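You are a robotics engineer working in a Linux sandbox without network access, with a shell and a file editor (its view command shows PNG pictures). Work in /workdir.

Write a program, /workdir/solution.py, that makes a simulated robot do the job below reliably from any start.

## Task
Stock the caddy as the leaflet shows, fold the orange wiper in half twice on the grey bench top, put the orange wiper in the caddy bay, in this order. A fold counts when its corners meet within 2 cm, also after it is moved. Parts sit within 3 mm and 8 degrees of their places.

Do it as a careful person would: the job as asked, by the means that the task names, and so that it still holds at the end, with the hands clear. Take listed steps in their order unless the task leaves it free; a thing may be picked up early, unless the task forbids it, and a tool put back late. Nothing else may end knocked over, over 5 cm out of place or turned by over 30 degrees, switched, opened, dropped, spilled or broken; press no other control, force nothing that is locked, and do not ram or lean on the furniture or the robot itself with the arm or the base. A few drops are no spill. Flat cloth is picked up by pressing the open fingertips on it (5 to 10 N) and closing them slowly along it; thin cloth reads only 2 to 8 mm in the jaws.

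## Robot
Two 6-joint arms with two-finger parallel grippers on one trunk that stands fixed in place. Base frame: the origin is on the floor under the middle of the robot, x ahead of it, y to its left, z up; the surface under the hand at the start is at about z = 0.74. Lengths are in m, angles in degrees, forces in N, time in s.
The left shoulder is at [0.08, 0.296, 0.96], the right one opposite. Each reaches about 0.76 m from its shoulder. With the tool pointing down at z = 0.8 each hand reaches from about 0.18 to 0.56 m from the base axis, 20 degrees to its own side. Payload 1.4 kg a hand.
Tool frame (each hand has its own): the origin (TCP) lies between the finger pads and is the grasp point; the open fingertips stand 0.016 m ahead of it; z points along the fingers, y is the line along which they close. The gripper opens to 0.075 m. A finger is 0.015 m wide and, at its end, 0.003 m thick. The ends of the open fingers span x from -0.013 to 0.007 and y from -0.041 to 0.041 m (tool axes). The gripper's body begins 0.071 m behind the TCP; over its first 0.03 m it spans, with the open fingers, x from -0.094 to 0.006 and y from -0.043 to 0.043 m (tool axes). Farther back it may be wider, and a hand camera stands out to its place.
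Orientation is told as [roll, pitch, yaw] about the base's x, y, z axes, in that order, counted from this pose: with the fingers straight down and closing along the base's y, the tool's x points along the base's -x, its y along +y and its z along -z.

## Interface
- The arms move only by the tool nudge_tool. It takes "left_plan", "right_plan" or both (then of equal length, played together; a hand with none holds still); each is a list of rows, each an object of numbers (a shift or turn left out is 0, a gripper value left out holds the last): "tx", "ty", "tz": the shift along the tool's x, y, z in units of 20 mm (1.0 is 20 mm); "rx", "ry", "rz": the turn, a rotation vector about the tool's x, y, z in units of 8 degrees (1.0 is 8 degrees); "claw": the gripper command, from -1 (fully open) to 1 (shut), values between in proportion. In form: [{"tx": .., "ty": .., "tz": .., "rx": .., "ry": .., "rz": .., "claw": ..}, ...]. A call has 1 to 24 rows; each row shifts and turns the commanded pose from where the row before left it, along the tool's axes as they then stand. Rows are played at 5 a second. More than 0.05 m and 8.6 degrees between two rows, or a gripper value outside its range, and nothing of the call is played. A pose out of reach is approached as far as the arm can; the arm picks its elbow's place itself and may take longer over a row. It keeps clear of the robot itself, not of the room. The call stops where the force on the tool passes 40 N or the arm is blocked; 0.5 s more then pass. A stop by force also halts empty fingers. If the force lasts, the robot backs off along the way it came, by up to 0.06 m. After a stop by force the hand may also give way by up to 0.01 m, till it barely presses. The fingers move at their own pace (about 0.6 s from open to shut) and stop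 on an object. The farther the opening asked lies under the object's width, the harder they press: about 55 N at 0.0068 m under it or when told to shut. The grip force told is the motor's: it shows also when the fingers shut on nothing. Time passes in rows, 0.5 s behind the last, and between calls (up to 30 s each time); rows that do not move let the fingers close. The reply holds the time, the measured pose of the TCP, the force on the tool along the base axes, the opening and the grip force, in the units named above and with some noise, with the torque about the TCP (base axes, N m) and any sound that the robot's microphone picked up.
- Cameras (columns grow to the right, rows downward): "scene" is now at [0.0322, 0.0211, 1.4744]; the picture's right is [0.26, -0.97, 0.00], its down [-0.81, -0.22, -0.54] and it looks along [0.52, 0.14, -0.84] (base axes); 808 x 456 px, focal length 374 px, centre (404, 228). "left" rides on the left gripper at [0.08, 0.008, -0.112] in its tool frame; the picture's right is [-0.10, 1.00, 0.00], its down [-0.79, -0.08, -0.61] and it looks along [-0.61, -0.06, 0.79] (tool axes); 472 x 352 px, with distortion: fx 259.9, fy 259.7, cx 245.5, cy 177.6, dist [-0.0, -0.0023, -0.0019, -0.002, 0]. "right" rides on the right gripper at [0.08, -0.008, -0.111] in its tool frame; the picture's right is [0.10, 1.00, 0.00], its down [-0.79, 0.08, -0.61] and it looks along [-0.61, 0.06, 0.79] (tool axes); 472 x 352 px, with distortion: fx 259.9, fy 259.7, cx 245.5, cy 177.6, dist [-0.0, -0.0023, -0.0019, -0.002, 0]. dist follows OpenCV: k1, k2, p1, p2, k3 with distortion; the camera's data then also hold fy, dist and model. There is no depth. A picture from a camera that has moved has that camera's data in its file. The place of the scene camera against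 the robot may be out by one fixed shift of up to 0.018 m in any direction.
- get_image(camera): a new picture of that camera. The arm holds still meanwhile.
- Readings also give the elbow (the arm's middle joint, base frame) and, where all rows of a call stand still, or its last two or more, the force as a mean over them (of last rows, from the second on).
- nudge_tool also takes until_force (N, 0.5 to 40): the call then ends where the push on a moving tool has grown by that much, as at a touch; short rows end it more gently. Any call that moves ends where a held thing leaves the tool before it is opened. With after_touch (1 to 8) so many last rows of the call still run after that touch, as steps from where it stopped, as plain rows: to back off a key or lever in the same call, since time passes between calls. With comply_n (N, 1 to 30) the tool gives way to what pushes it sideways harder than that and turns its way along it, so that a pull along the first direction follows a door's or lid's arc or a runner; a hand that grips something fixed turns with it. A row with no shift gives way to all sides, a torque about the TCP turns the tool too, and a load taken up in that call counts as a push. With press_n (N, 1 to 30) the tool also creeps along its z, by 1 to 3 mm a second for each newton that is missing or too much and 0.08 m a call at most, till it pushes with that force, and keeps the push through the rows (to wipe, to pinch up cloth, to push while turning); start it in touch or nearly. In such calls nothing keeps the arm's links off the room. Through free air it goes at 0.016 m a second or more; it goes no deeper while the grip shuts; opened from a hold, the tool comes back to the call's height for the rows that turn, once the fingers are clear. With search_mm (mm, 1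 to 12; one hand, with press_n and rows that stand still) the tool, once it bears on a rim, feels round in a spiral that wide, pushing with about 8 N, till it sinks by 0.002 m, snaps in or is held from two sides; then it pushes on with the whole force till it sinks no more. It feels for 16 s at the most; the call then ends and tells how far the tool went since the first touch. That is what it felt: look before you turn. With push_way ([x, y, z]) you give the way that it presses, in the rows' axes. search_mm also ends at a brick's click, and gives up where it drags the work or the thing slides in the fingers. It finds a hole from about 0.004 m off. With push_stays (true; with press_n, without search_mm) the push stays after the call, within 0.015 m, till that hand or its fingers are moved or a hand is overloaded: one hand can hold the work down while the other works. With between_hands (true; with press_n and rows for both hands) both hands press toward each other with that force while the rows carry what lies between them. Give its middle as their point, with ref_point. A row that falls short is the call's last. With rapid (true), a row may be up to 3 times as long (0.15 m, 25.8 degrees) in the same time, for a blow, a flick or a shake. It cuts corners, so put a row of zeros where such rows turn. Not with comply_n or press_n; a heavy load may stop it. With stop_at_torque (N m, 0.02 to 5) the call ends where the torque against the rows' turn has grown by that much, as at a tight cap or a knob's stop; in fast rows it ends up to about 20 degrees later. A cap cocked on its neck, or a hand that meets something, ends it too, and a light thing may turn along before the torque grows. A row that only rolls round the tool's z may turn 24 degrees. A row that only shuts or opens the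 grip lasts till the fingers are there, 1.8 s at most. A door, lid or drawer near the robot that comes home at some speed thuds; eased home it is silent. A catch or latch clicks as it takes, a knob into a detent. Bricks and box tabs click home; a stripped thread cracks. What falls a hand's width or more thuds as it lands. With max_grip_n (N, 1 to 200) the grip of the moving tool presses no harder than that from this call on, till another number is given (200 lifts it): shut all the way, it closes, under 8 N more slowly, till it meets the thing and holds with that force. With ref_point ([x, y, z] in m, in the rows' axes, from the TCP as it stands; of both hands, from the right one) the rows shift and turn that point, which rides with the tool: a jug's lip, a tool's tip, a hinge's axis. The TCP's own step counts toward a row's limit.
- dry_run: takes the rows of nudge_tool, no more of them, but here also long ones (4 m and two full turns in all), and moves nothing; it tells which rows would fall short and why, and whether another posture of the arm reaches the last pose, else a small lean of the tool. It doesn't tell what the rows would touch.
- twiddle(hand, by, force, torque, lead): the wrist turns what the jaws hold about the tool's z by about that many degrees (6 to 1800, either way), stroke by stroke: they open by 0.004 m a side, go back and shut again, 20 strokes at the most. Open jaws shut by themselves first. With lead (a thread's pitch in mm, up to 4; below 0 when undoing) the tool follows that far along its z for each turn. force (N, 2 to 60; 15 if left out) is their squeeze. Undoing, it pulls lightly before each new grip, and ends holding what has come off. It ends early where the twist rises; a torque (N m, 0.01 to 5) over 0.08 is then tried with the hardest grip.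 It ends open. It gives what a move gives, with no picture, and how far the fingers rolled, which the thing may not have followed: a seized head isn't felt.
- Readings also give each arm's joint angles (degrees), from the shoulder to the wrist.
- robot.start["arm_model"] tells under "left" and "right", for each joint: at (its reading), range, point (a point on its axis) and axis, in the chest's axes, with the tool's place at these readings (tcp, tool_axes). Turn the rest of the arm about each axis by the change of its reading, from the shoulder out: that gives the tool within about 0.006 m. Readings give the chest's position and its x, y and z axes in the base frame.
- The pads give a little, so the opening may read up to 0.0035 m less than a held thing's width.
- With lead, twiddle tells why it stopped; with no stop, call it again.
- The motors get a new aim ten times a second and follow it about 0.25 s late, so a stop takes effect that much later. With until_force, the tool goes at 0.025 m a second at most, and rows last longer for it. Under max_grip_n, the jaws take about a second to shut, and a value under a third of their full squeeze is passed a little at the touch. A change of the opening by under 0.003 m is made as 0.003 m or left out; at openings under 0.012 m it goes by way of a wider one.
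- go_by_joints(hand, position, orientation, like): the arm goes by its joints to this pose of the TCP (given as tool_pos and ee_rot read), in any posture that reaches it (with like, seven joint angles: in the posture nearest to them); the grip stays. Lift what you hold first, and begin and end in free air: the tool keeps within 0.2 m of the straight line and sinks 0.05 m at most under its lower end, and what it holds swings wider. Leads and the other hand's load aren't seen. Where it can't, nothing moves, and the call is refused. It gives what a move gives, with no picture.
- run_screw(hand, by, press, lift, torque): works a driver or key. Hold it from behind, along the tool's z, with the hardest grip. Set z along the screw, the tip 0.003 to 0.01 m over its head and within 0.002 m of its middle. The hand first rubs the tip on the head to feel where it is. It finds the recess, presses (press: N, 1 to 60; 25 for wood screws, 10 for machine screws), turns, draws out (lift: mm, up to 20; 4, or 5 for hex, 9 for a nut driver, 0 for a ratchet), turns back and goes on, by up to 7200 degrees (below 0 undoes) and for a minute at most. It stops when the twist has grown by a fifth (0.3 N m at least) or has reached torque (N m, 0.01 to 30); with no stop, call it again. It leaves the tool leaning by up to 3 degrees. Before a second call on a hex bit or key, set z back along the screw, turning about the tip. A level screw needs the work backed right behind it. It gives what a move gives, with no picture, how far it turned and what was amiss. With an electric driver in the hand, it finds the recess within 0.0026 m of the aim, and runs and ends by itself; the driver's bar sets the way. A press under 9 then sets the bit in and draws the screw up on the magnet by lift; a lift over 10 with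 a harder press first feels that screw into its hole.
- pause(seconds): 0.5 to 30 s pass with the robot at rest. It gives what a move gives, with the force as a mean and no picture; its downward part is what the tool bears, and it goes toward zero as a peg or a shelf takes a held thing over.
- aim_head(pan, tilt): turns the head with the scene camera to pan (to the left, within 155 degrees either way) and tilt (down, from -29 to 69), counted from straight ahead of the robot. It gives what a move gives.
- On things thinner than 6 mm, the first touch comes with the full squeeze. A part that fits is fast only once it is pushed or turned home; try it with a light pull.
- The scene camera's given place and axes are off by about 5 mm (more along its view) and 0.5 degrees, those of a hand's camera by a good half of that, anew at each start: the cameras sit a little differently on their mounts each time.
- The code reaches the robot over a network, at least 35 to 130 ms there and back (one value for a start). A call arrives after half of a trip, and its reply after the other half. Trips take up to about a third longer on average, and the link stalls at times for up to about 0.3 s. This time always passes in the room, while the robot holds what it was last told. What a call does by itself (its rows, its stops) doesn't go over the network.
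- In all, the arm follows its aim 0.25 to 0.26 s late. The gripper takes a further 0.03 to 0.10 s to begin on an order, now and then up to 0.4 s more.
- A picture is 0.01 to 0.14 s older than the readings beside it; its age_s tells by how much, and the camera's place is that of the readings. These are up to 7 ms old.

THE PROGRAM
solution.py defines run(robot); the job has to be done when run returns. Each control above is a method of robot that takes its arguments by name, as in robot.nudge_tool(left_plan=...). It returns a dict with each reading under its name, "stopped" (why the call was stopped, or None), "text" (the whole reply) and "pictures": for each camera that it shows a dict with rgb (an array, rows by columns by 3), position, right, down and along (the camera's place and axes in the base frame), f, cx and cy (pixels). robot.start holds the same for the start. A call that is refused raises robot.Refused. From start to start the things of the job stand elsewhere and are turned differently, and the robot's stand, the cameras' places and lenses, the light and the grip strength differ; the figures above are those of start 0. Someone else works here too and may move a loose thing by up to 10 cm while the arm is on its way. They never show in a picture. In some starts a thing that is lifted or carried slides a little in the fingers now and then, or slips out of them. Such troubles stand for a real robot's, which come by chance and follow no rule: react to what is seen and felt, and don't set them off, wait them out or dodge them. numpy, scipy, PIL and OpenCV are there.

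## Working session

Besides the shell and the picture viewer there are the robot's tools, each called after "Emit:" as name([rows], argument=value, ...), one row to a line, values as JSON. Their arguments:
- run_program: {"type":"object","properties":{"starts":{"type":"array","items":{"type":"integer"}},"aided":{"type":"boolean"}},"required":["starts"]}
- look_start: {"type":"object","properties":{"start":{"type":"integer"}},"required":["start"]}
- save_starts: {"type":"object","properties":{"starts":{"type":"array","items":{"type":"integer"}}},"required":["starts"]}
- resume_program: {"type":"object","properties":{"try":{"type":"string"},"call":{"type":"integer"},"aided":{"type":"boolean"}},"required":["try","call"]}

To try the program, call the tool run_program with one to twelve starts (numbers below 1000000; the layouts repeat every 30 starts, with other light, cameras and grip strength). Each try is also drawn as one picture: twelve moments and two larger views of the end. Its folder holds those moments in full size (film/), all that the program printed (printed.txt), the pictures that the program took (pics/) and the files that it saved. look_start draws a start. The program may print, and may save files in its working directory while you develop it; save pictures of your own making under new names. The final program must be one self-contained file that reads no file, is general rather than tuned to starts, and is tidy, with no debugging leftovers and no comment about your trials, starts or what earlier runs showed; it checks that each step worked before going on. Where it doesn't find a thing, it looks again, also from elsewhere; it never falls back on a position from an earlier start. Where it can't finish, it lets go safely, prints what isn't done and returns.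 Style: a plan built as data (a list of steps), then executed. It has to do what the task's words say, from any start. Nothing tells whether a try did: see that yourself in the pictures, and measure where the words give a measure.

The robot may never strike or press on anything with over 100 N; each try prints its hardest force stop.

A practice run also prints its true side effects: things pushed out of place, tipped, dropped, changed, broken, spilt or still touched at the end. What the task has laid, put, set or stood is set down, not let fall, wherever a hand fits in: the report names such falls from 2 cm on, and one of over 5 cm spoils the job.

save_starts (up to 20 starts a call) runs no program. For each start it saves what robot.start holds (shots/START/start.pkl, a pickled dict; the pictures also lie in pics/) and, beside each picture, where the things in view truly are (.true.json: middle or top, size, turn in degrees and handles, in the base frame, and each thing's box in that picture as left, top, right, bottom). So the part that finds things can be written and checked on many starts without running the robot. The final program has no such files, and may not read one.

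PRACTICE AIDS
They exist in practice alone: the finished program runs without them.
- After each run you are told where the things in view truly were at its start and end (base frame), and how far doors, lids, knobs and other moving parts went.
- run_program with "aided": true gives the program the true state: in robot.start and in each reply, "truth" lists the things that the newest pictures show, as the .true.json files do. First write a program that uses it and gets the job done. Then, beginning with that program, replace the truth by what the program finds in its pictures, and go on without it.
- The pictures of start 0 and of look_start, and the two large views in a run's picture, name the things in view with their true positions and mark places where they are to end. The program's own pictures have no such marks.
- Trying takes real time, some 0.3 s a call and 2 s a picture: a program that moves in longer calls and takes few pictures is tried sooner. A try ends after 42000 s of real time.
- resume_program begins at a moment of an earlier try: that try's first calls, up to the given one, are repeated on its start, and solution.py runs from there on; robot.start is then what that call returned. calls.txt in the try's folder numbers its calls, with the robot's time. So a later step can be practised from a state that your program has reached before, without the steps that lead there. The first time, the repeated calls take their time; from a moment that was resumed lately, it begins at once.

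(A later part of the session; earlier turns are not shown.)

View /workdir/view/v.png

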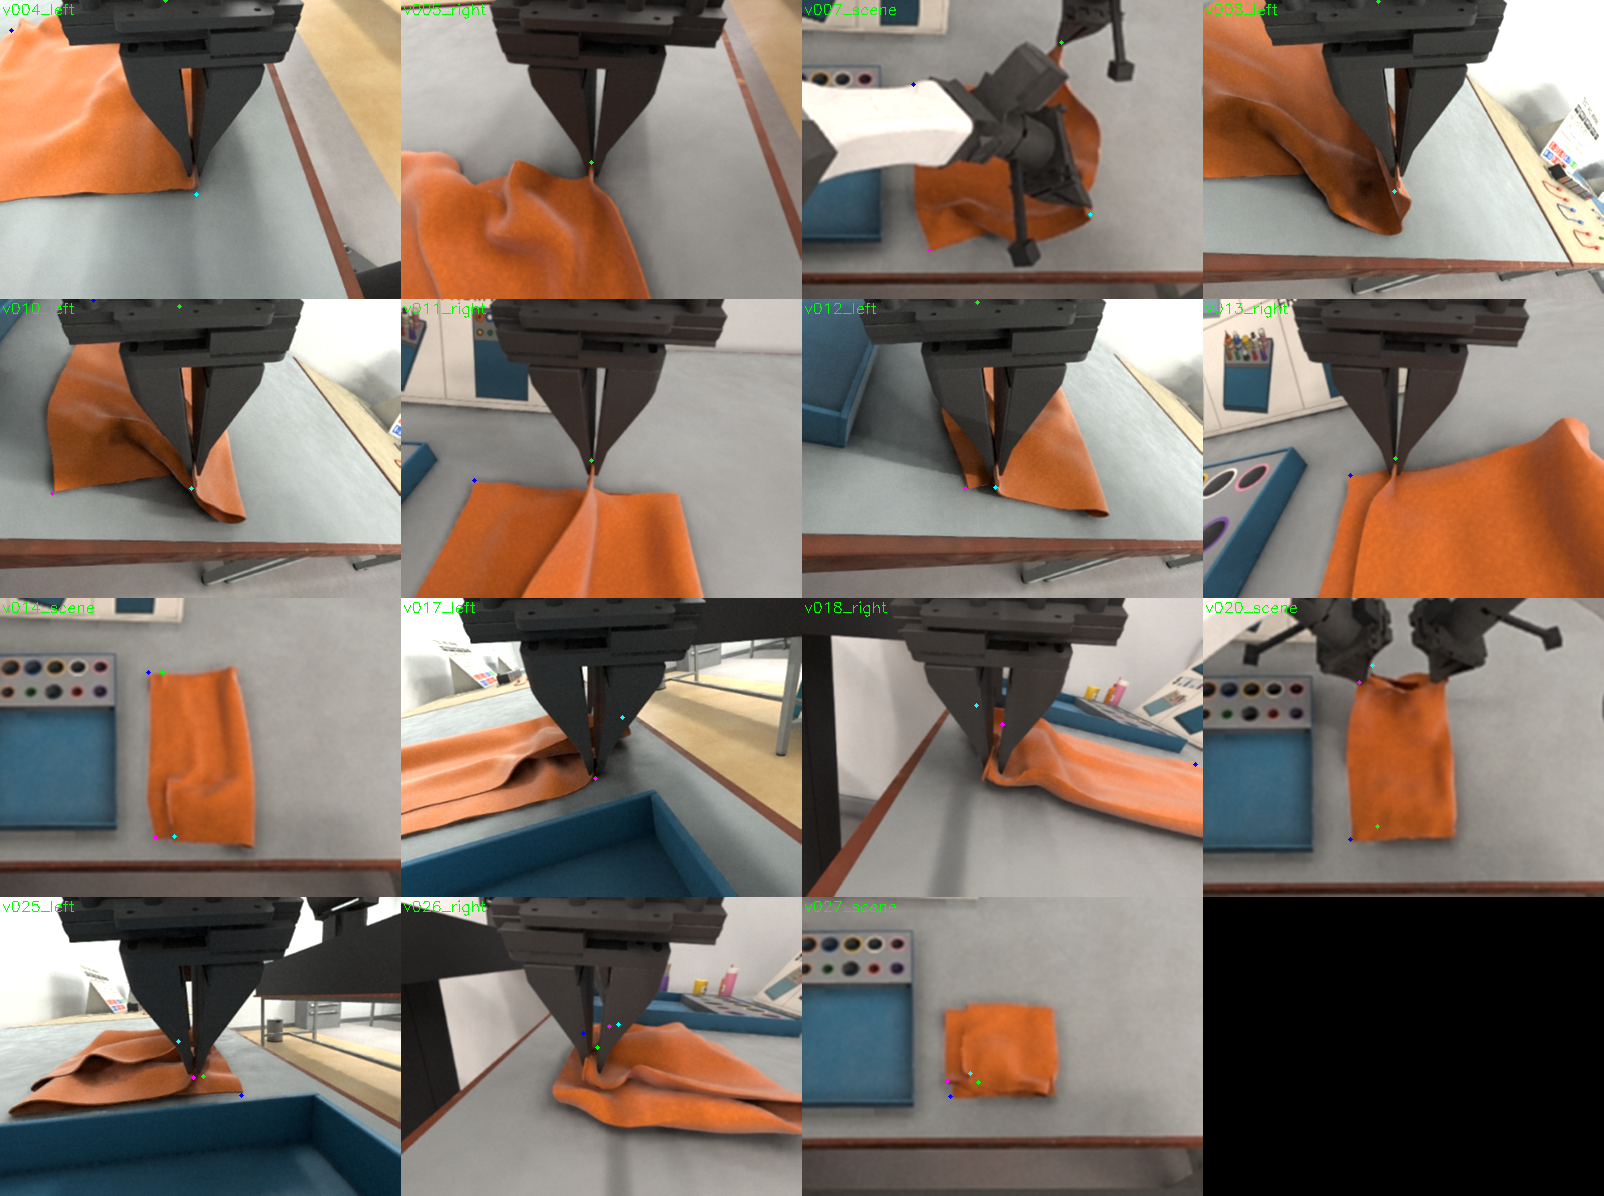

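```bash
cd /workdir/dev; cp src/66_folding.py old_66j.py; python3 - <<'E'
import re
p='src/66_folding.py'; s=open(p).read()
s=s.replace("LAYING = [",'''HALF_DRAWING = [(0.125, 0.175), (0.11, 0.122), (0.081, 0.1), (0.049, 0.075), (0.024, 0.048), (0.008, 0.026), (0, 0.012)]
LAYING = [''')
s=re.sub(r"DRAWING = \{1: (\[.*?\]),\n.*?\]\}",r"DRAWING = \1",s,count=1,flags=re.S)
a=s.index('def edge_gathers'); b=s.index('def lies_flat')
s=s[:a]+'''def edge_gathers(hem, hand):
    """Pinches that take the hem near a corner: one fingertip pins it, the other sweeps along the bench."""
    opening, inside = 0.04, SIDE[hand] * hem.along
    place = at_height(hem.corners[hand] + (opening / 2 - 0.008) * hem.inward, BENCH_Z + 0.0015)
    return [Pinch(place + gap * inside, hem.inward, opening, hem.inward * opening / 2, facing * inside, rise=0.0012, weight=4.5)
            for facing, gap in ((1, 0.006), (-1, 0.021))]


def corner_gathers(hem, hand):
    """Pinches that stand on the bench astride a corner and push all its plies together."""
    ways = level(heading_of(hem.inward + SIDE[hand] * hem.along) + np.array([0, -10, 10]))
    return [Pinch(at_height(hem.corners[hand] + (CORNER_DEPTH - 0.008) * ways[0], BENCH_Z), np.cross(UP, way), 2 * CORNER_DEPTH + 0.012,
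                  0.008 * ways[0], way, 2.0 * (k > 0), weight=4.5) for k, way in enumerate(ways)]


def middle_pleats(line, hand):
    """Pleats that raise the end of a line across the cloth."""
    inside = SIDE[hand] * line.along
    return [Pinch(line.corners[hand] + gap * inside, level(heading_of(line.inward) + turn), facing=facing * inside, cost=(turn / 10) ** 2)
            for facing, gap in ((1, 0.01), (-1, 0.024)) for turn in (0, -15, 15, -30, 30) if facing == SIDE[hand]]


def hem_holds(room, hem, pinches_at):
    """Holds for both hands at the ends of an edge, or None."""
    if hem is None or min(corner[0] for corner in hem.corners.values()) < room.front + 0.008:
        return None
    holds, cost = best_holds(room, {hand: pinches_at(hem, hand) for hand in SIDE})
    dbg('chosen', cost, holds and [(round(h.heading), h.lean) for h in holds.values()])  #dbg
    return holds if cost < 40 else None


def middle_line(room, outline):
    """The line through the middle of the open cloth that the hands can take best, and their holds; or None."""
    near, far = near_hem(outline), far_hem(outline)
    if near and far:
        lines = [Hem({hand: (near.corners[hand] + far.corners[hand]) / 2 for hand in SIDE}), Hem({"left": near.middle, "right": far.middle})]
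        choices = [(line, holds) for line in lines if (holds := hem_holds(room, line, middle_pleats))]
        return min(choices, key=lambda choice: sum(hold.cost for hold in choice[1].values()), default=None)


'''+s[b:]
a=s.index('def lies_flat'); b=s.index('def lies_in_bay')
s=s[:a]+'''def lies_flat(room, outline):
    """Whether the cloth lies open and square, where the hands can take it."""
    return bool(outline.area > 0.88 * WIPER_SIDE**2 and middle_line(room, outline))


def lies_folded(room, outline, length):
    """Whether the cloth is half as wide as it was and of this length, with its near corners where the hands can take them."""
    hem = Hem.near(outline)
    return bool(outline.misfit(HALF_SIDE, length) < 0.022 and abs(hem.length - HALF_SIDE) < 0.03 and hem_holds(room, hem, corner_gathers))


def lies_halved(room, outline):
    return lies_folded(room, outline, WIPER_SIDE)


def lies_quartered(room, outline):
    return lies_folded(room, outline, HALF_SIDE)


'''+s[b:]
s=re.sub(r"    def beside\(.*?\n\n\n","\n",s,count=1,flags=re.S)
s=re.sub(r"TAUT, SHORT = .*?\n# Stations","TAUT, CORNER_DEPTH = 0.002, 0.024\n# Stations",s,count=1,flags=re.S)
a=s.index('def take_hem')
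s=s[:a]+'''def sight_edge(rig, edge, within=0.025, depth=0.045):
    """The edge with its corners where the hands' cameras show them."""
    corners = {}
    for hand, corner in edge.corners.items():
        across, along = corner_offsets(Outline(rig.look(hand), corner), edge, hand, depth, within)
        corners[hand] = corner + (across or 0) * edge.inward + (along or 0) * SIDE[hand] * edge.along
    return replace(edge, corners=corners)


def take_hem(rig, room, hem, holds, sighted=True):
    """Take an edge, sighted again from close by; tells the holds and how far each lies along it from its middle, and inward."""
    if holds is None:
        raise Trouble("the hands cannot take the wiper where it lies")
    hover_over(rig, room, holds, 0.04)
    seen = sight_edge(rig, hem) if sighted else hem
    holds = close_on(rig, {hand: hold.moved(pose_of(seen.corners[hand] - hem.corners[hand])) for hand, hold in holds.items()})
    offsets = {hand: (hold.pinch.at(0) - seen.middle) @ np.c_[seen.along, seen.inward] for hand, hold in holds.items()}
    return holds, {hand: offset - [SIDE[hand] * TAUT, 0] for hand, offset in offsets.items()}


def hinged(along):
    """The stiffness of hands that turn most easily about an edge."""
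    return np.r_[6 - 5.5 * along[:2] ** 2, 3]


def tracks_over(place, offsets, stations):
    """Ways for both hands through stations: distances inward of their places on an edge, and heights."""
    return {hand: place.middle + offset @ [place.along, place.inward] + np.asarray(stations) @ [place.inward, UP] for hand, offset in offsets.items()}


def hang_and_lay(rig, room, hem, holds, offsets, place, stations):
    """Lift a held edge to the first station over a place and go through the others; tells the hands' axes for that place."""
    turn = turn_about_z(wrapped(heading_of(place.along) - heading_of(hem.along)))
    axes, tracks = {hand: hold.moved(turn).axes for hand, hold in holds.items()}, tracks_over(place, offsets, stations)
    carry_wiper(rig, room, {hand: track[0] for hand, track in tracks.items()}, axes, stiffness=hinged(unit(hem.along + place.along)))
    rig.look('scene'); FE('hanging')  #dbg
    lead_wiper(rig, room, {hand: track[1:] for hand, track in tracks.items()}, axes, stiffness=hinged(place.along))
    return axes


def open_along(rig, way, weight, opening=0.04):
    """Open the hands while they move along a way by half of their opening, and lift them."""
    [rig.look(hand) for hand in SIDE]; FE('down')  #dbg
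    openings = line(0.003, opening, 8)
    rig.press({hand: [shifted(rig.arms[hand].pose, each / 2 * way) for each in openings] for hand in SIDE},
              dict.fromkeys(SIDE, [weight * (0.7 * way - UP)] * len(openings)), dict.fromkeys(SIDE, openings))
    lift_off(rig, dict.fromkeys(SIDE, weight), 0.045)


def draw_back(rig, room, near, holds):
    """Hang the open cloth from its near hem and lay it out toward the robot."""
    place = Hem.running(working_corner(room) + [0.006, 0.015, 0], -92, WIPER_SIDE)
    holds, offsets = take_hem(rig, room, near, holds)
    axes = hang_and_lay(rig, room, near, holds, offsets, place, DRAWING)
    ends = tracks_over(place, offsets, [0, BENCH_Z - WIPER_Z])
    touch_down(rig, {hand: at_tip(end, axes[hand]) for hand, end in ends.items()}, dict.fromkeys(SIDE, 3.0))
    open_along(rig, -place.inward, 3.0)


def fold_first(rig, room, outline):
    """Lift the cloth by its middle line until the halves hang, and lay them down with an end toward the robot."""
    middle, holds = middle_line(room, outline)
    place = Hem.running(working_corner(room) + [0.015, -0.03, 0], -2, WIPER_SIDE, mirrored=True)
    holds, offsets = take_hem(rig, room, middle, holds, sighted=False)
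    hang_and_lay(rig, room, middle, holds, offsets, place, HALF_DRAWING)
    open_along(rig, -place.inward, 0.0)


def fold_second(rig, room, outline):
    """Hang the doubled cloth from its near corners, lay its lower half out, and bring the held corners back onto the lower ones."""
    near = Hem.near(outline)
    place = Hem.running(working_corner(room) + [0.015, -0.01, 0], -90, near.length)
    holds, offsets = take_hem(rig, room, near, hem_holds(room, near, corner_gathers))
    axes = hang_and_lay(rig, room, near, holds, offsets, place, LAYING)
    rig.look('scene'); dbg('# back', place.corners, tips(rig)); W('back')  #dbg
    for stations, within in zip(RETURNING, (0.045, 0.02, None)):
        tracks = tracks_over(place, offsets, stations)
        lead_wiper(rig, room, tracks, axes, stiffness=hinged(place.along), step=0.02, rest=2)
        if within:
            seen = sight_edge(rig, place, within, 0.03)
            place = Hem.running(seen.middle - near.length / 2 * seen.along, heading_of(seen.along), near.length)
        dbg('place', place.corners)  #dbg
    rig.settle({hand: at_tip(track[-1], rig.arms[hand].pose[:3, :3]) for hand, track in tracks.items()}, within=0.003, tries=1)
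    dbg('aims', {hand: track[-1] for hand, track in tracks.items()}, tips(rig))  #dbg
    open_along(rig, 0 * UP, 0.0, 0.05)


def stow_wiper(rig, room, outline):
    """Hang the folded cloth from its near corners and lay it out in the bay, toward the robot."""
    near = Hem.near(outline)
    corner = at_height(carry(room.caddy, BAY_MIDDLE + [-0.072, near.length / 2, 0]), BAY_Z + 0.002)
    place = Hem.running(corner, heading_of(room.caddy[:3, 0]) - 90, near.length)
    holds, offsets = take_hem(rig, room, near, hem_holds(room, near, corner_gathers))
    hang_and_lay(rig, room, near, holds, offsets, place, HALF_DRAWING[:-1] + [(0, 0.005)])
    open_along(rig, 0 * UP, 0.0, 0.035)
'''
s=s.replace("[(0.03, 0.034), (0.01, 0.022), (0, 0.008)]]","[(0.03, 0.034), (0.01, 0.022), (0, 0.006)]]").replace("[[(0.185, 0.095), (0.155, 0.07), (0.113, 0.058)], [(0.07, 0.047)]","[[(0.185, 0.095), (0.155, 0.072), (0.113, 0.06)], [(0.07, 0.05)]")
s=s.replace("LAYING = [(-0.015, 0.303), (0.045, 0.256), (0.11, 0.216), (0.176, 0.161), (0.215, 0.12)]","LAYING = [(-0.035, 0.308), (0.025, 0.261), (0.09, 0.221), (0.156, 0.166), (0.2, 0.12)]")
open(p,'w').write(s)
p='src/64_spreading.py'; s=open(p).read()
s=s.replace("hem_holds(room, near, 1)","hem_holds(room, near, edge_gathers)")
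open(p,'w').write(s)
E
python3 build.py dev >/dev/null; sed -i 's/lib.near_hem=Hem.near/lib.near_hem=Hem.near; lib.far_hem=lambda o:Hem({"left":o.frame[2],"right":o.frame[1]},True)/' t_f.py
python3 t_f.py | sed 's/worst spare,clear,gap//; s/chosen \([0-9]*\)\.[0-9]*/\1/' | cut -c1-200
```

```text
== 25 [0.348 0.055]
2 [(-90, 20), (-90, 0)]
chosen 200 None
fold_first ['tip[ 0.3 -0.1  0.8] hd3 tilt30>-88', 'tip[ 0.56 -0.1   0.8 ] hd-4 tilt22>63'] rows 75  [0.0119 0.0137 0.0349]
20 [(-45, 40), (35, -15)]
fold_second ['tip[ 0.31 -0.11  0.79] hd-83 tilt46>-66', 'tip[ 0.31 -0.23  0.79] hd37 tilt24>-158'] rows 89  [0.035  0.0172 0.0294]
20 [(-45, 40), (35, -15)]
stow_wiper ['tip[0.24 0.11 0.8 ] hd-55 tilt55>-91', 'tip[ 0.24 -0.    0.8 ] hd37 tilt24>-158'] rows 73  [0.0313 0.008  0.0294]
== 22 [0.398 0.055]
2 [(-90, 20), (-90, 0)]
chosen 200 None
fold_first ['tip[ 0.3 -0.1  0.8] hd3 tilt30>-88', 'tip[ 0.56 -0.1   0.8 ] hd-4 tilt22>27'] rows 74  [0.0131 0.016  0.0349]
19 [(-55, 40), (35, -10)]
fold_second ['tip[ 0.31 -0.11  0.79] hd-55 tilt40>-55', 'tip[ 0.31 -0.23  0.79] hd39 tilt29>-168'] rows 88  [0.0134 0.0216 0.0302]
16 [(-45, 40), (35, -15)]
stow_wiper ['tip[0.29 0.11 0.8 ] hd-33 tilt42>-61', 'tip[ 0.29 -0.    0.8 ] hd39 tilt22>177'] rows 70  [0.0254 0.0129 0.0294]
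== 1 [0.398 0.105]
3 [(-90, 5), (-90, 0)]
chosen 200 None
fold_first ['tip[ 0.3  -0.05  0.8 ] hd1 tilt31>-80', 'tip[ 0.56 -0.05  0.8 ] hd-4 tilt22>27'] rows 73  [0.013  0.0219 0.04  ]
17 [(-35, -10), (55, 40)]
fold_second ['tip[ 0.31 -0.06  0.79] hd-36 tilt9>-153', 'tip[ 0.31 -0.18  0.79] hd55 tilt40>55'] rows 77  [0.0156 0.0237 0.029 ]
16 [(-45, 40), (35, -15)]
stow_wiper ['tip[0.29 0.16 0.8 ] hd-33 tilt42>-61', 'tip[0.29 0.05 0.8 ] hd37 tilt12>174'] rows 65  [0.0291 0.0127 0.0292]
== 2 [0.448 0.055]
2 [(-90, 20), (-90, 0)]
chosen 200 None
fold_first ['tip[ 0.3 -0.1  0.8] hd3 tilt30>-88', 'tip[ 0.56 -0.1   0.8 ] hd-4 tilt22>63'] rows 75  [0.0119 0.016  0.0349]
15 [(-55, 45), (35, -10)]
fold_second ['tip[ 0.31 -0.11  0.79] hd-55 tilt45>-55', 'tip[ 0.31 -0.23  0.79] hd36 tilt19>-162'] rows 84  [0.0134 0.0193 0.0341]
8 [(-55, 45), (35, -10)]
stow_wiper ['tip[0.34 0.11 0.8 ] hd-55 tilt45>-55', 'tip[ 0.34 -0.    0.8 ] hd35 tilt10>-145'] rows 68  [0.0239 0.0146 0.0318]
== 4 [0.448 0.105]
3 [(-90, 5), (-90, 0)]
chosen 200 None
fold_first ['tip[ 0.3  -0.05  0.8 ] hd1 tilt31>-80', 'tip[ 0.56 -0.05  0.8 ] hd-4 tilt32>72'] rows 74  [0.0135 0.0219 0.04  ]
15 [(-55, 45), (35, -10)]
fold_second ['tip[ 0.31 -0.06  0.79] hd-55 tilt45>-55', 'tip[ 0.31 -0.18  0.79] hd36 tilt19>-162'] rows 77  [0.0415 0.0191 0.0331]
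10 [(-55, 45), (35, -10)]
stow_wiper ['tip[0.34 0.16 0.8 ] hd-55 tilt45>-55', 'tip[0.34 0.05 0.8 ] hd36 tilt9>153'] rows 62  [0.0123 0.0144 0.0316]
== 5 [0.448 0.205]
3 [(-90, 0), (-90, 0)]
chosen 200 None
fold_first ['tip[ 0.3  -0.01  0.8 ] hd-2 tilt20>-90', 'tip[ 0.56 -0.02  0.8 ] hd-4 tilt32>72'] rows 76  [0.0047 0.0338 0.0335]
15 [(-55, 45), (35, -10)]
fold_second ['tip[ 0.31 -0.02  0.79] hd-41 tilt49>-68', 'tip[ 0.31 -0.14  0.79] hd35 tilt10>-145'] rows 78  [0.0298 0.0202 0.0329]
13 [(-55, 45), (35, -10)]
stow_wiper ['tip[0.34 0.26 0.8 ] hd-55 tilt45>-55', 'tip[0.34 0.15 0.8 ] hd35 tilt14>83'] rows 64  [0.0077 0.014  0.0321]
== 10 [0.498 0.055]
3 [(-90, 30), (-90, 0)]
11 [(-15, 50), (0, 25)]
fold_first ['tip[ 0.35 -0.1   0.8 ] hd14 tilt42>-42', 'tip[ 0.61 -0.1   0.8 ] hd-6 tilt28>45'] rows 77  [0.0093 0.0235 0.0504]
12 [(-35, 30), (55, 45)]
fold_second ['tip[ 0.35 -0.11  0.79] hd-32 tilt22>-49', 'tip[ 0.35 -0.23  0.79] hd55 tilt45>55'] rows 81  [0.0163 0.0292 0.0317]
7 [(-45, 45), (35, -10)]
stow_wiper ['tip[0.39 0.11 0.8 ] hd-45 tilt45>-45', 'tip[ 0.39 -0.    0.8 ] hd36 tilt9>153'] rows 70  [0.0152 0.0157 0.0321]
== 6 [0.498 0.155]
3 [(-90, 10), (-90, 0)]
7 [(-15, 45), (0, 30)]
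fold_first ['tip[ 0.35 -0.01  0.8 ] hd2 tilt23>-63', 'tip[ 0.61 -0.02  0.8 ] hd-9 tilt45>63'] rows 75  [0.0135 0.0449 0.0343]
7 [(-45, 45), (35, -10)]
fold_second ['tip[ 0.35 -0.02  0.79] hd-45 tilt45>-45', 'tip[ 0.35 -0.14  0.79] hd36 tilt19>-162'] rows 76  [0.013  0.0302 0.0316]
7 [(-45, 45), (35, -10)]
stow_wiper ['tip[0.39 0.21 0.8 ] hd-45 tilt45>-45', 'tip[0.39 0.1  0.8 ] hd35 tilt14>83'] rows 63  [0.0121 0.0153 0.0318]
```

```bash
cd /workdir/dev; wc -l src/*.py; cat src/66_folding.py
```

```text
   107 src/00_head.py
   304 src/10_arm.py
   115 src/20_view.py
   131 src/25_things.py
   281 src/30_deck.py
   201 src/35_parts.py
   177 src/40_room.py
   137 src/60_wiper.py
   202 src/62_handling.py
   201 src/64_spreading.py
   235 src/66_folding.py
  2091 total
# ---------------------------------------------------------------- folding the wiper

HALF_SIDE = WIPER_SIDE / 2
TAUT, CORNER_DEPTH = 0.002, 0.024
# Stations of a held edge: how far it is inward of its place, and how high.
DRAWING = [(0.292, 0.303), (0.231, 0.256), (0.165, 0.216), (0.099, 0.161), (0.05, 0.099), (0.017, 0.047), (0, 0.008)]
HALF_DRAWING = [(0.125, 0.175), (0.11, 0.122), (0.081, 0.1), (0.049, 0.075), (0.024, 0.048), (0.008, 0.026), (0, 0.012)]
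LAYING = [(-0.035, 0.308), (0.025, 0.261), (0.09, 0.221), (0.156, 0.166), (0.2, 0.12)]
RETURNING = [[(0.185, 0.095), (0.155, 0.072), (0.113, 0.06)], [(0.07, 0.05)], [(0.03, 0.034), (0.01, 0.022), (0, 0.006)]]


@dataclass
class Hem:
    """An edge of the wiper with a corner for each hand. The cloth lies ahead of it, or behind it if it is mirrored."""

    corners: dict
    mirrored: bool = False

    @classmethod
    def near(cls, outline):
        return cls({hand: outline.frame[(outline.frame @ level(135 * side)).argmax()] for hand, side in SIDE.items()})

    @classmethod
    def running(cls, corner, heading, length, mirrored=False):
        return cls({"left": corner, "right": corner + length * level(heading)}, mirrored)

    @property
    def middle(self):
        return np.mean(list(self.corners.values()), 0)

    @property
    def length(self):
        return np.linalg.norm(self.corners["right"] - self.corners["left"])

    @property
    def along(self):
        return unit(self.corners["right"] - self.corners["left"])

    @property
    def inward(self):
        return np.cross(UP, self.along) * (-1 if self.mirrored else 1)


def smooth_hem(outline, far, depth, within):
    """The near or far hem, if it has its full length and the cloth lies smooth for a depth behind it."""
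    for left, right in permutations(outline.corners, 2):
        hem = Hem({"left": left.point, "right": right.point}, far)
        offsets = (outline.points[outline.sure] - hem.middle) @ np.c_[hem.along, hem.inward]
        along, inward = offsets[offsets[:, 1] < depth].T
        flaws = [abs(hem.length - WIPER_SIDE), left.blunt, right.blunt, np.abs(np.minimum(HALF_SIDE - np.abs(along), inward)).max()]
        if hem.along[1] < -0.75 and max(flaws) < 0.1: dbg('hem', far, np.round(flaws, 3), round(outline.area / WIPER_SIDE**2, 2))  #dbg
        if hem.along[1] < -0.75 and max(flaws) < within:
            return hem


def near_hem(outline, within=0.02):
    return smooth_hem(outline, False, 0.04, within)


def far_hem(outline):
    return smooth_hem(outline, True, 0.07, 0.014)


def edge_gathers(hem, hand):
    """Pinches that take the hem near a corner: one fingertip pins it, the other sweeps along the bench."""
    opening, inside = 0.04, SIDE[hand] * hem.along
    place = at_height(hem.corners[hand] + (opening / 2 - 0.008) * hem.inward, BENCH_Z + 0.0015)
    return [Pinch(place + gap * inside, hem.inward, opening, hem.inward * opening / 2, facing * inside, rise=0.0012, weight=4.5)
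            for facing, gap in ((1, 0.006), (-1, 0.021))]


def corner_gathers(hem, hand):
    """Pinches that stand on the bench astride a corner and push all its plies together."""
    ways = level(heading_of(hem.inward + SIDE[hand] * hem.along) + np.array([0, -10, 10]))
    return [Pinch(at_height(hem.corners[hand] + (CORNER_DEPTH - 0.008) * ways[0], BENCH_Z), np.cross(UP, way), 2 * CORNER_DEPTH + 0.012,
                  0.008 * ways[0], way, 2.0 * (k > 0), weight=4.5) for k, way in enumerate(ways)]


def middle_pleats(line, hand):
    """Pleats that raise the end of a line across the cloth."""
    inside = SIDE[hand] * line.along
    return [Pinch(line.corners[hand] + gap * inside, level(heading_of(line.inward) + turn), facing=facing * inside, cost=(turn / 10) ** 2)
            for facing, gap in ((1, 0.01), (-1, 0.024)) for turn in (0, -15, 15, -30, 30) if facing == SIDE[hand]]


def hem_holds(room, hem, pinches_at):
    """Holds for both hands at the ends of an edge, or None."""
    if hem is None or min(corner[0] for corner in hem.corners.values()) < room.front + 0.008:
        return None
    holds, cost = best_holds(room, {hand: pinches_at(hem, hand) for hand in SIDE})
    dbg('chosen', cost, holds and [(round(h.heading), h.lean) for h in holds.values()])  #dbg
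    return holds if cost < 40 else None


def middle_line(room, outline):
    """The line through the middle of the open cloth that the hands can take best, and their holds; or None."""
    near, far = near_hem(outline), far_hem(outline)
    if near and far:
        lines = [Hem({hand: (near.corners[hand] + far.corners[hand]) / 2 for hand in SIDE}), Hem({"left": near.middle, "right": far.middle})]
        choices = [(line, holds) for line in lines if (holds := hem_holds(room, line, middle_pleats))]
        return min(choices, key=lambda choice: sum(hold.cost for hold in choice[1].values()), default=None)


def lies_flat(room, outline):
    """Whether the cloth lies open and square, where the hands can take it."""
    return bool(outline.area > 0.88 * WIPER_SIDE**2 and middle_line(room, outline))


def lies_folded(room, outline, length):
    """Whether the cloth is half as wide as it was and of this length, with its near corners where the hands can take them."""
    hem = Hem.near(outline)
    return bool(outline.misfit(HALF_SIDE, length) < 0.022 and abs(hem.length - HALF_SIDE) < 0.03 and hem_holds(room, hem, corner_gathers))


def lies_halved(room, outline):
    return lies_folded(room, outline, WIPER_SIDE)


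def lies_quartered(room, outline):
    return lies_folded(room, outline, HALF_SIDE)


def lies_in_bay(room, outline):
    offsets = carry(np.linalg.inv(room.caddy), outline.points) - BAY_MIDDLE
    return outline.misfit(HALF_SIDE, HALF_SIDE) < 0.025 and np.abs(offsets[:, :2]).max() < BAY_HALF + 0.008


def corner_offsets(outline, hem, corner, depth, within=0.025):
    """How far inward of a hem's expected corner its edge and, for a depth, its side show; None for what is hidden."""
    offsets = (outline.points[outline.sure] - hem.corners[corner]) @ np.c_[hem.inward, SIDE[corner] * hem.along]
    found = [None, None]
    for axis, last in enumerate((0.075, depth)):
        run = offsets[:, 1 - axis] - (found[0] or 0)
        near = (np.abs(offsets[:, axis]) < within) & (run > 0.006) & (run < last)
        if near.sum() > 10:
            found[axis] = np.median(offsets[near, axis])
    dbg('edge off', corner, found)  #dbg
    return found


def sight_edge(rig, edge, within=0.025, depth=0.045):
    """The edge with its corners where the hands' cameras show them."""
    corners = {}
    for hand, corner in edge.corners.items():
        across, along = corner_offsets(Outline(rig.look(hand), corner), edge, hand, depth, within)
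        corners[hand] = corner + (across or 0) * edge.inward + (along or 0) * SIDE[hand] * edge.along
    return replace(edge, corners=corners)


def take_hem(rig, room, hem, holds, sighted=True):
    """Take an edge, sighted again from close by; tells the holds and how far each lies along it from its middle, and inward."""
    if holds is None:
        raise Trouble("the hands cannot take the wiper where it lies")
    hover_over(rig, room, holds, 0.04)
    seen = sight_edge(rig, hem) if sighted else hem
    holds = close_on(rig, {hand: hold.moved(pose_of(seen.corners[hand] - hem.corners[hand])) for hand, hold in holds.items()})
    offsets = {hand: (hold.pinch.at(0) - seen.middle) @ np.c_[seen.along, seen.inward] for hand, hold in holds.items()}
    return holds, {hand: offset - [SIDE[hand] * TAUT, 0] for hand, offset in offsets.items()}


def hinged(along):
    """The stiffness of hands that turn most easily about an edge."""
    return np.r_[6 - 5.5 * along[:2] ** 2, 3]


def tracks_over(place, offsets, stations):
    """Ways for both hands through stations: distances inward of their places on an edge, and heights."""
    return {hand: place.middle + offset @ [place.along, place.inward] + np.asarray(stations) @ [place.inward, UP] for hand, offset in offsets.items()}


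def hang_and_lay(rig, room, hem, holds, offsets, place, stations):
    """Lift a held edge to the first station over a place and go through the others; tells the hands' axes for that place."""
    turn = turn_about_z(wrapped(heading_of(place.along) - heading_of(hem.along)))
    axes, tracks = {hand: hold.moved(turn).axes for hand, hold in holds.items()}, tracks_over(place, offsets, stations)
    carry_wiper(rig, room, {hand: track[0] for hand, track in tracks.items()}, axes, stiffness=hinged(unit(hem.along + place.along)))
    rig.look('scene'); FE('hanging')  #dbg
    lead_wiper(rig, room, {hand: track[1:] for hand, track in tracks.items()}, axes, stiffness=hinged(place.along))
    return axes


def open_along(rig, way, weight, opening=0.04):
    """Open the hands while they move along a way by half of their opening, and lift them."""
    [rig.look(hand) for hand in SIDE]; FE('down')  #dbg
    openings = line(0.003, opening, 8)
    rig.press({hand: [shifted(rig.arms[hand].pose, each / 2 * way) for each in openings] for hand in SIDE},
              dict.fromkeys(SIDE, [weight * (0.7 * way - UP)] * len(openings)), dict.fromkeys(SIDE, openings))
    lift_off(rig, dict.fromkeys(SIDE, weight), 0.045)


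def draw_back(rig, room, near, holds):
    """Hang the open cloth from its near hem and lay it out toward the robot."""
    place = Hem.running(working_corner(room) + [0.006, 0.015, 0], -92, WIPER_SIDE)
    holds, offsets = take_hem(rig, room, near, holds)
    axes = hang_and_lay(rig, room, near, holds, offsets, place, DRAWING)
    ends = tracks_over(place, offsets, [0, BENCH_Z - WIPER_Z])
    touch_down(rig, {hand: at_tip(end, axes[hand]) for hand, end in ends.items()}, dict.fromkeys(SIDE, 3.0))
    open_along(rig, -place.inward, 3.0)


def fold_first(rig, room, outline):
    """Lift the cloth by its middle line until the halves hang, and lay them down with an end toward the robot."""
    middle, holds = middle_line(room, outline)
    place = Hem.running(working_corner(room) + [0.015, -0.03, 0], -2, WIPER_SIDE, mirrored=True)
    holds, offsets = take_hem(rig, room, middle, holds, sighted=False)
    hang_and_lay(rig, room, middle, holds, offsets, place, HALF_DRAWING)
    open_along(rig, -place.inward, 0.0)


def fold_second(rig, room, outline):
    """Hang the doubled cloth from its near corners, lay its lower half out, and bring the held corners back onto the lower ones."""
    near = Hem.near(outline)
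    place = Hem.running(working_corner(room) + [0.015, -0.01, 0], -90, near.length)
    holds, offsets = take_hem(rig, room, near, hem_holds(room, near, corner_gathers))
    axes = hang_and_lay(rig, room, near, holds, offsets, place, LAYING)
    rig.look('scene'); dbg('# back', place.corners, tips(rig)); W('back')  #dbg
    for stations, within in zip(RETURNING, (0.045, 0.02, None)):
        tracks = tracks_over(place, offsets, stations)
        lead_wiper(rig, room, tracks, axes, stiffness=hinged(place.along), step=0.02, rest=2)
        if within:
            seen = sight_edge(rig, place, within, 0.03)
            place = Hem.running(seen.middle - near.length / 2 * seen.along, heading_of(seen.along), near.length)
        dbg('place', place.corners)  #dbg
    rig.settle({hand: at_tip(track[-1], rig.arms[hand].pose[:3, :3]) for hand, track in tracks.items()}, within=0.003, tries=1)
    dbg('aims', {hand: track[-1] for hand, track in tracks.items()}, tips(rig))  #dbg
    open_along(rig, 0 * UP, 0.0, 0.05)


def stow_wiper(rig, room, outline):
    """Hang the folded cloth from its near corners and lay it out in the bay, toward the robot."""
    near = Hem.near(outline)
    corner = at_height(carry(room.caddy, BAY_MIDDLE + [-0.072, near.length / 2, 0]), BAY_Z + 0.002)
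    place = Hem.running(corner, heading_of(room.caddy[:3, 0]) - 90, near.length)
    holds, offsets = take_hem(rig, room, near, hem_holds(room, near, corner_gathers))
    hang_and_lay(rig, room, near, holds, offsets, place, HALF_DRAWING[:-1] + [(0, 0.005)])
    open_along(rig, 0 * UP, 0.0, 0.035)
```

```bash
cd /workdir/dev; cat B.sh loop.py c50t.py c49.py; cat L.sh RR.sh
```

```text
#!/bin/bash
# B.sh template 'args' [start] [lib]
cd /workdir/dev; (cat ${4:-loop.py}; sed "s/ARGS/$2/" $1) > cur.py; python3 build.py cur.py ${3:-25}
STEPS=[('spread',spread_wiper,lies_flat),('fold1',fold_first,lies_halved),('fold2',fold_second,lies_quartered),('stow',stow_wiper,lies_in_bay)]
def cloth_loop(rig,room,index,until,steps=99,strict=False):
    o=survey(rig,'start')
    while _D.time<until and steps:
        name,do,check=STEPS[index]; steps-=1
        top=index
        try:
            do(rig,room,o); park(rig,room)
        except Trouble as e:
            dbg('TROUBLE',name,e); let_go(rig,room); top=max(index-1,0)
        o=survey(rig,name)
        if name in('fold1','turn'): SE('')
        holding=next((k for k in range(top,-1,-1) if STEPS[k][2](room,o)),-1)
        dbg('RESULT',room.goes[-1].replace(' ','') if name=='spread' else name,holding==index)
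        if strict and holding<index and name!='spread': return
        index=holding+1
        if index==len(STEPS): dbg('DONE'); return
def run(robot):
    rig,caddy=dev_setup(robot,park=False); room=dev_room(caddy); rig.look('scene'); room=dev_room(caddy)
    index,steps=ARGS
    cloth_loop(rig,room,index,1e9,steps,True)
def run(robot):
    rig,caddy=dev_setup(robot); room=dev_room(caddy)
    cloth_loop(rig,room,0,ARGS)
#!/bin/bash
# L.sh N regex : log lines of the last N runs
cd /workdir/runs; for R in $(ls | tail -$(( $1 > 12 ? 1 : $1 ))); do echo == $R; grep -E "TROUB|Error|RESULT|$2" $R/log.txt | sed -E 's/np.float64//g; s/array//g; s/^\[[0-9]*s (c[0-9]*) t[0-9.]*\]/\1/; s/sides.*//; s/ +/ /g' | uniq | cut -c1-${C:-190} | head -${H:-60}; tail -3 $R/printed.txt 2>/dev/null | grep -E "Error|line"; done; date
#!/bin/bash
# RR.sh N : outcome digest of the last N runs
cd /workdir/runs; for R in $(ls | tail -$1 | head -${2:-99}); do echo -n "$R: "; python3 - $R <<'PY'
import re,sys
out=[];err=''
for l in open(sys.argv[1]+'/log.txt'):
    m=re.match(r'\[\d+s c(\d+) t([\d.]+)\] (.*)',l)
    if not m: continue
    c,t,x=m.groups()
    e=re.match(r'# (\w+) fold1 err \[([\d. e-]+)\] all ([\d.]+)',x)
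    if e: err={'fold1':'/'.join(str(round(1e3*float(v))) for v in e[2].split()),'fold2':str(round(1e3*float(e[3]))),'turn':'/'.join(str(round(1e3*float(v))) for v in e[2].split()),'stow':str(round(1e3*float(e[3])))}.get(e[1],'')
    if x.startswith('TROUBLE'): out.append('!'+' '.join(x.split()[2:])[-22:].replace(' ','_'))
    if x.startswith('RESULT'):
        _,n,ok=x.split(); out.append(n+(f'({err})' if err else '')+('+' if ok=='True' else '-')+(f'c{c}' if ok=='True' else ''))
print(' '.join(out),'t',t)
PY
done
```

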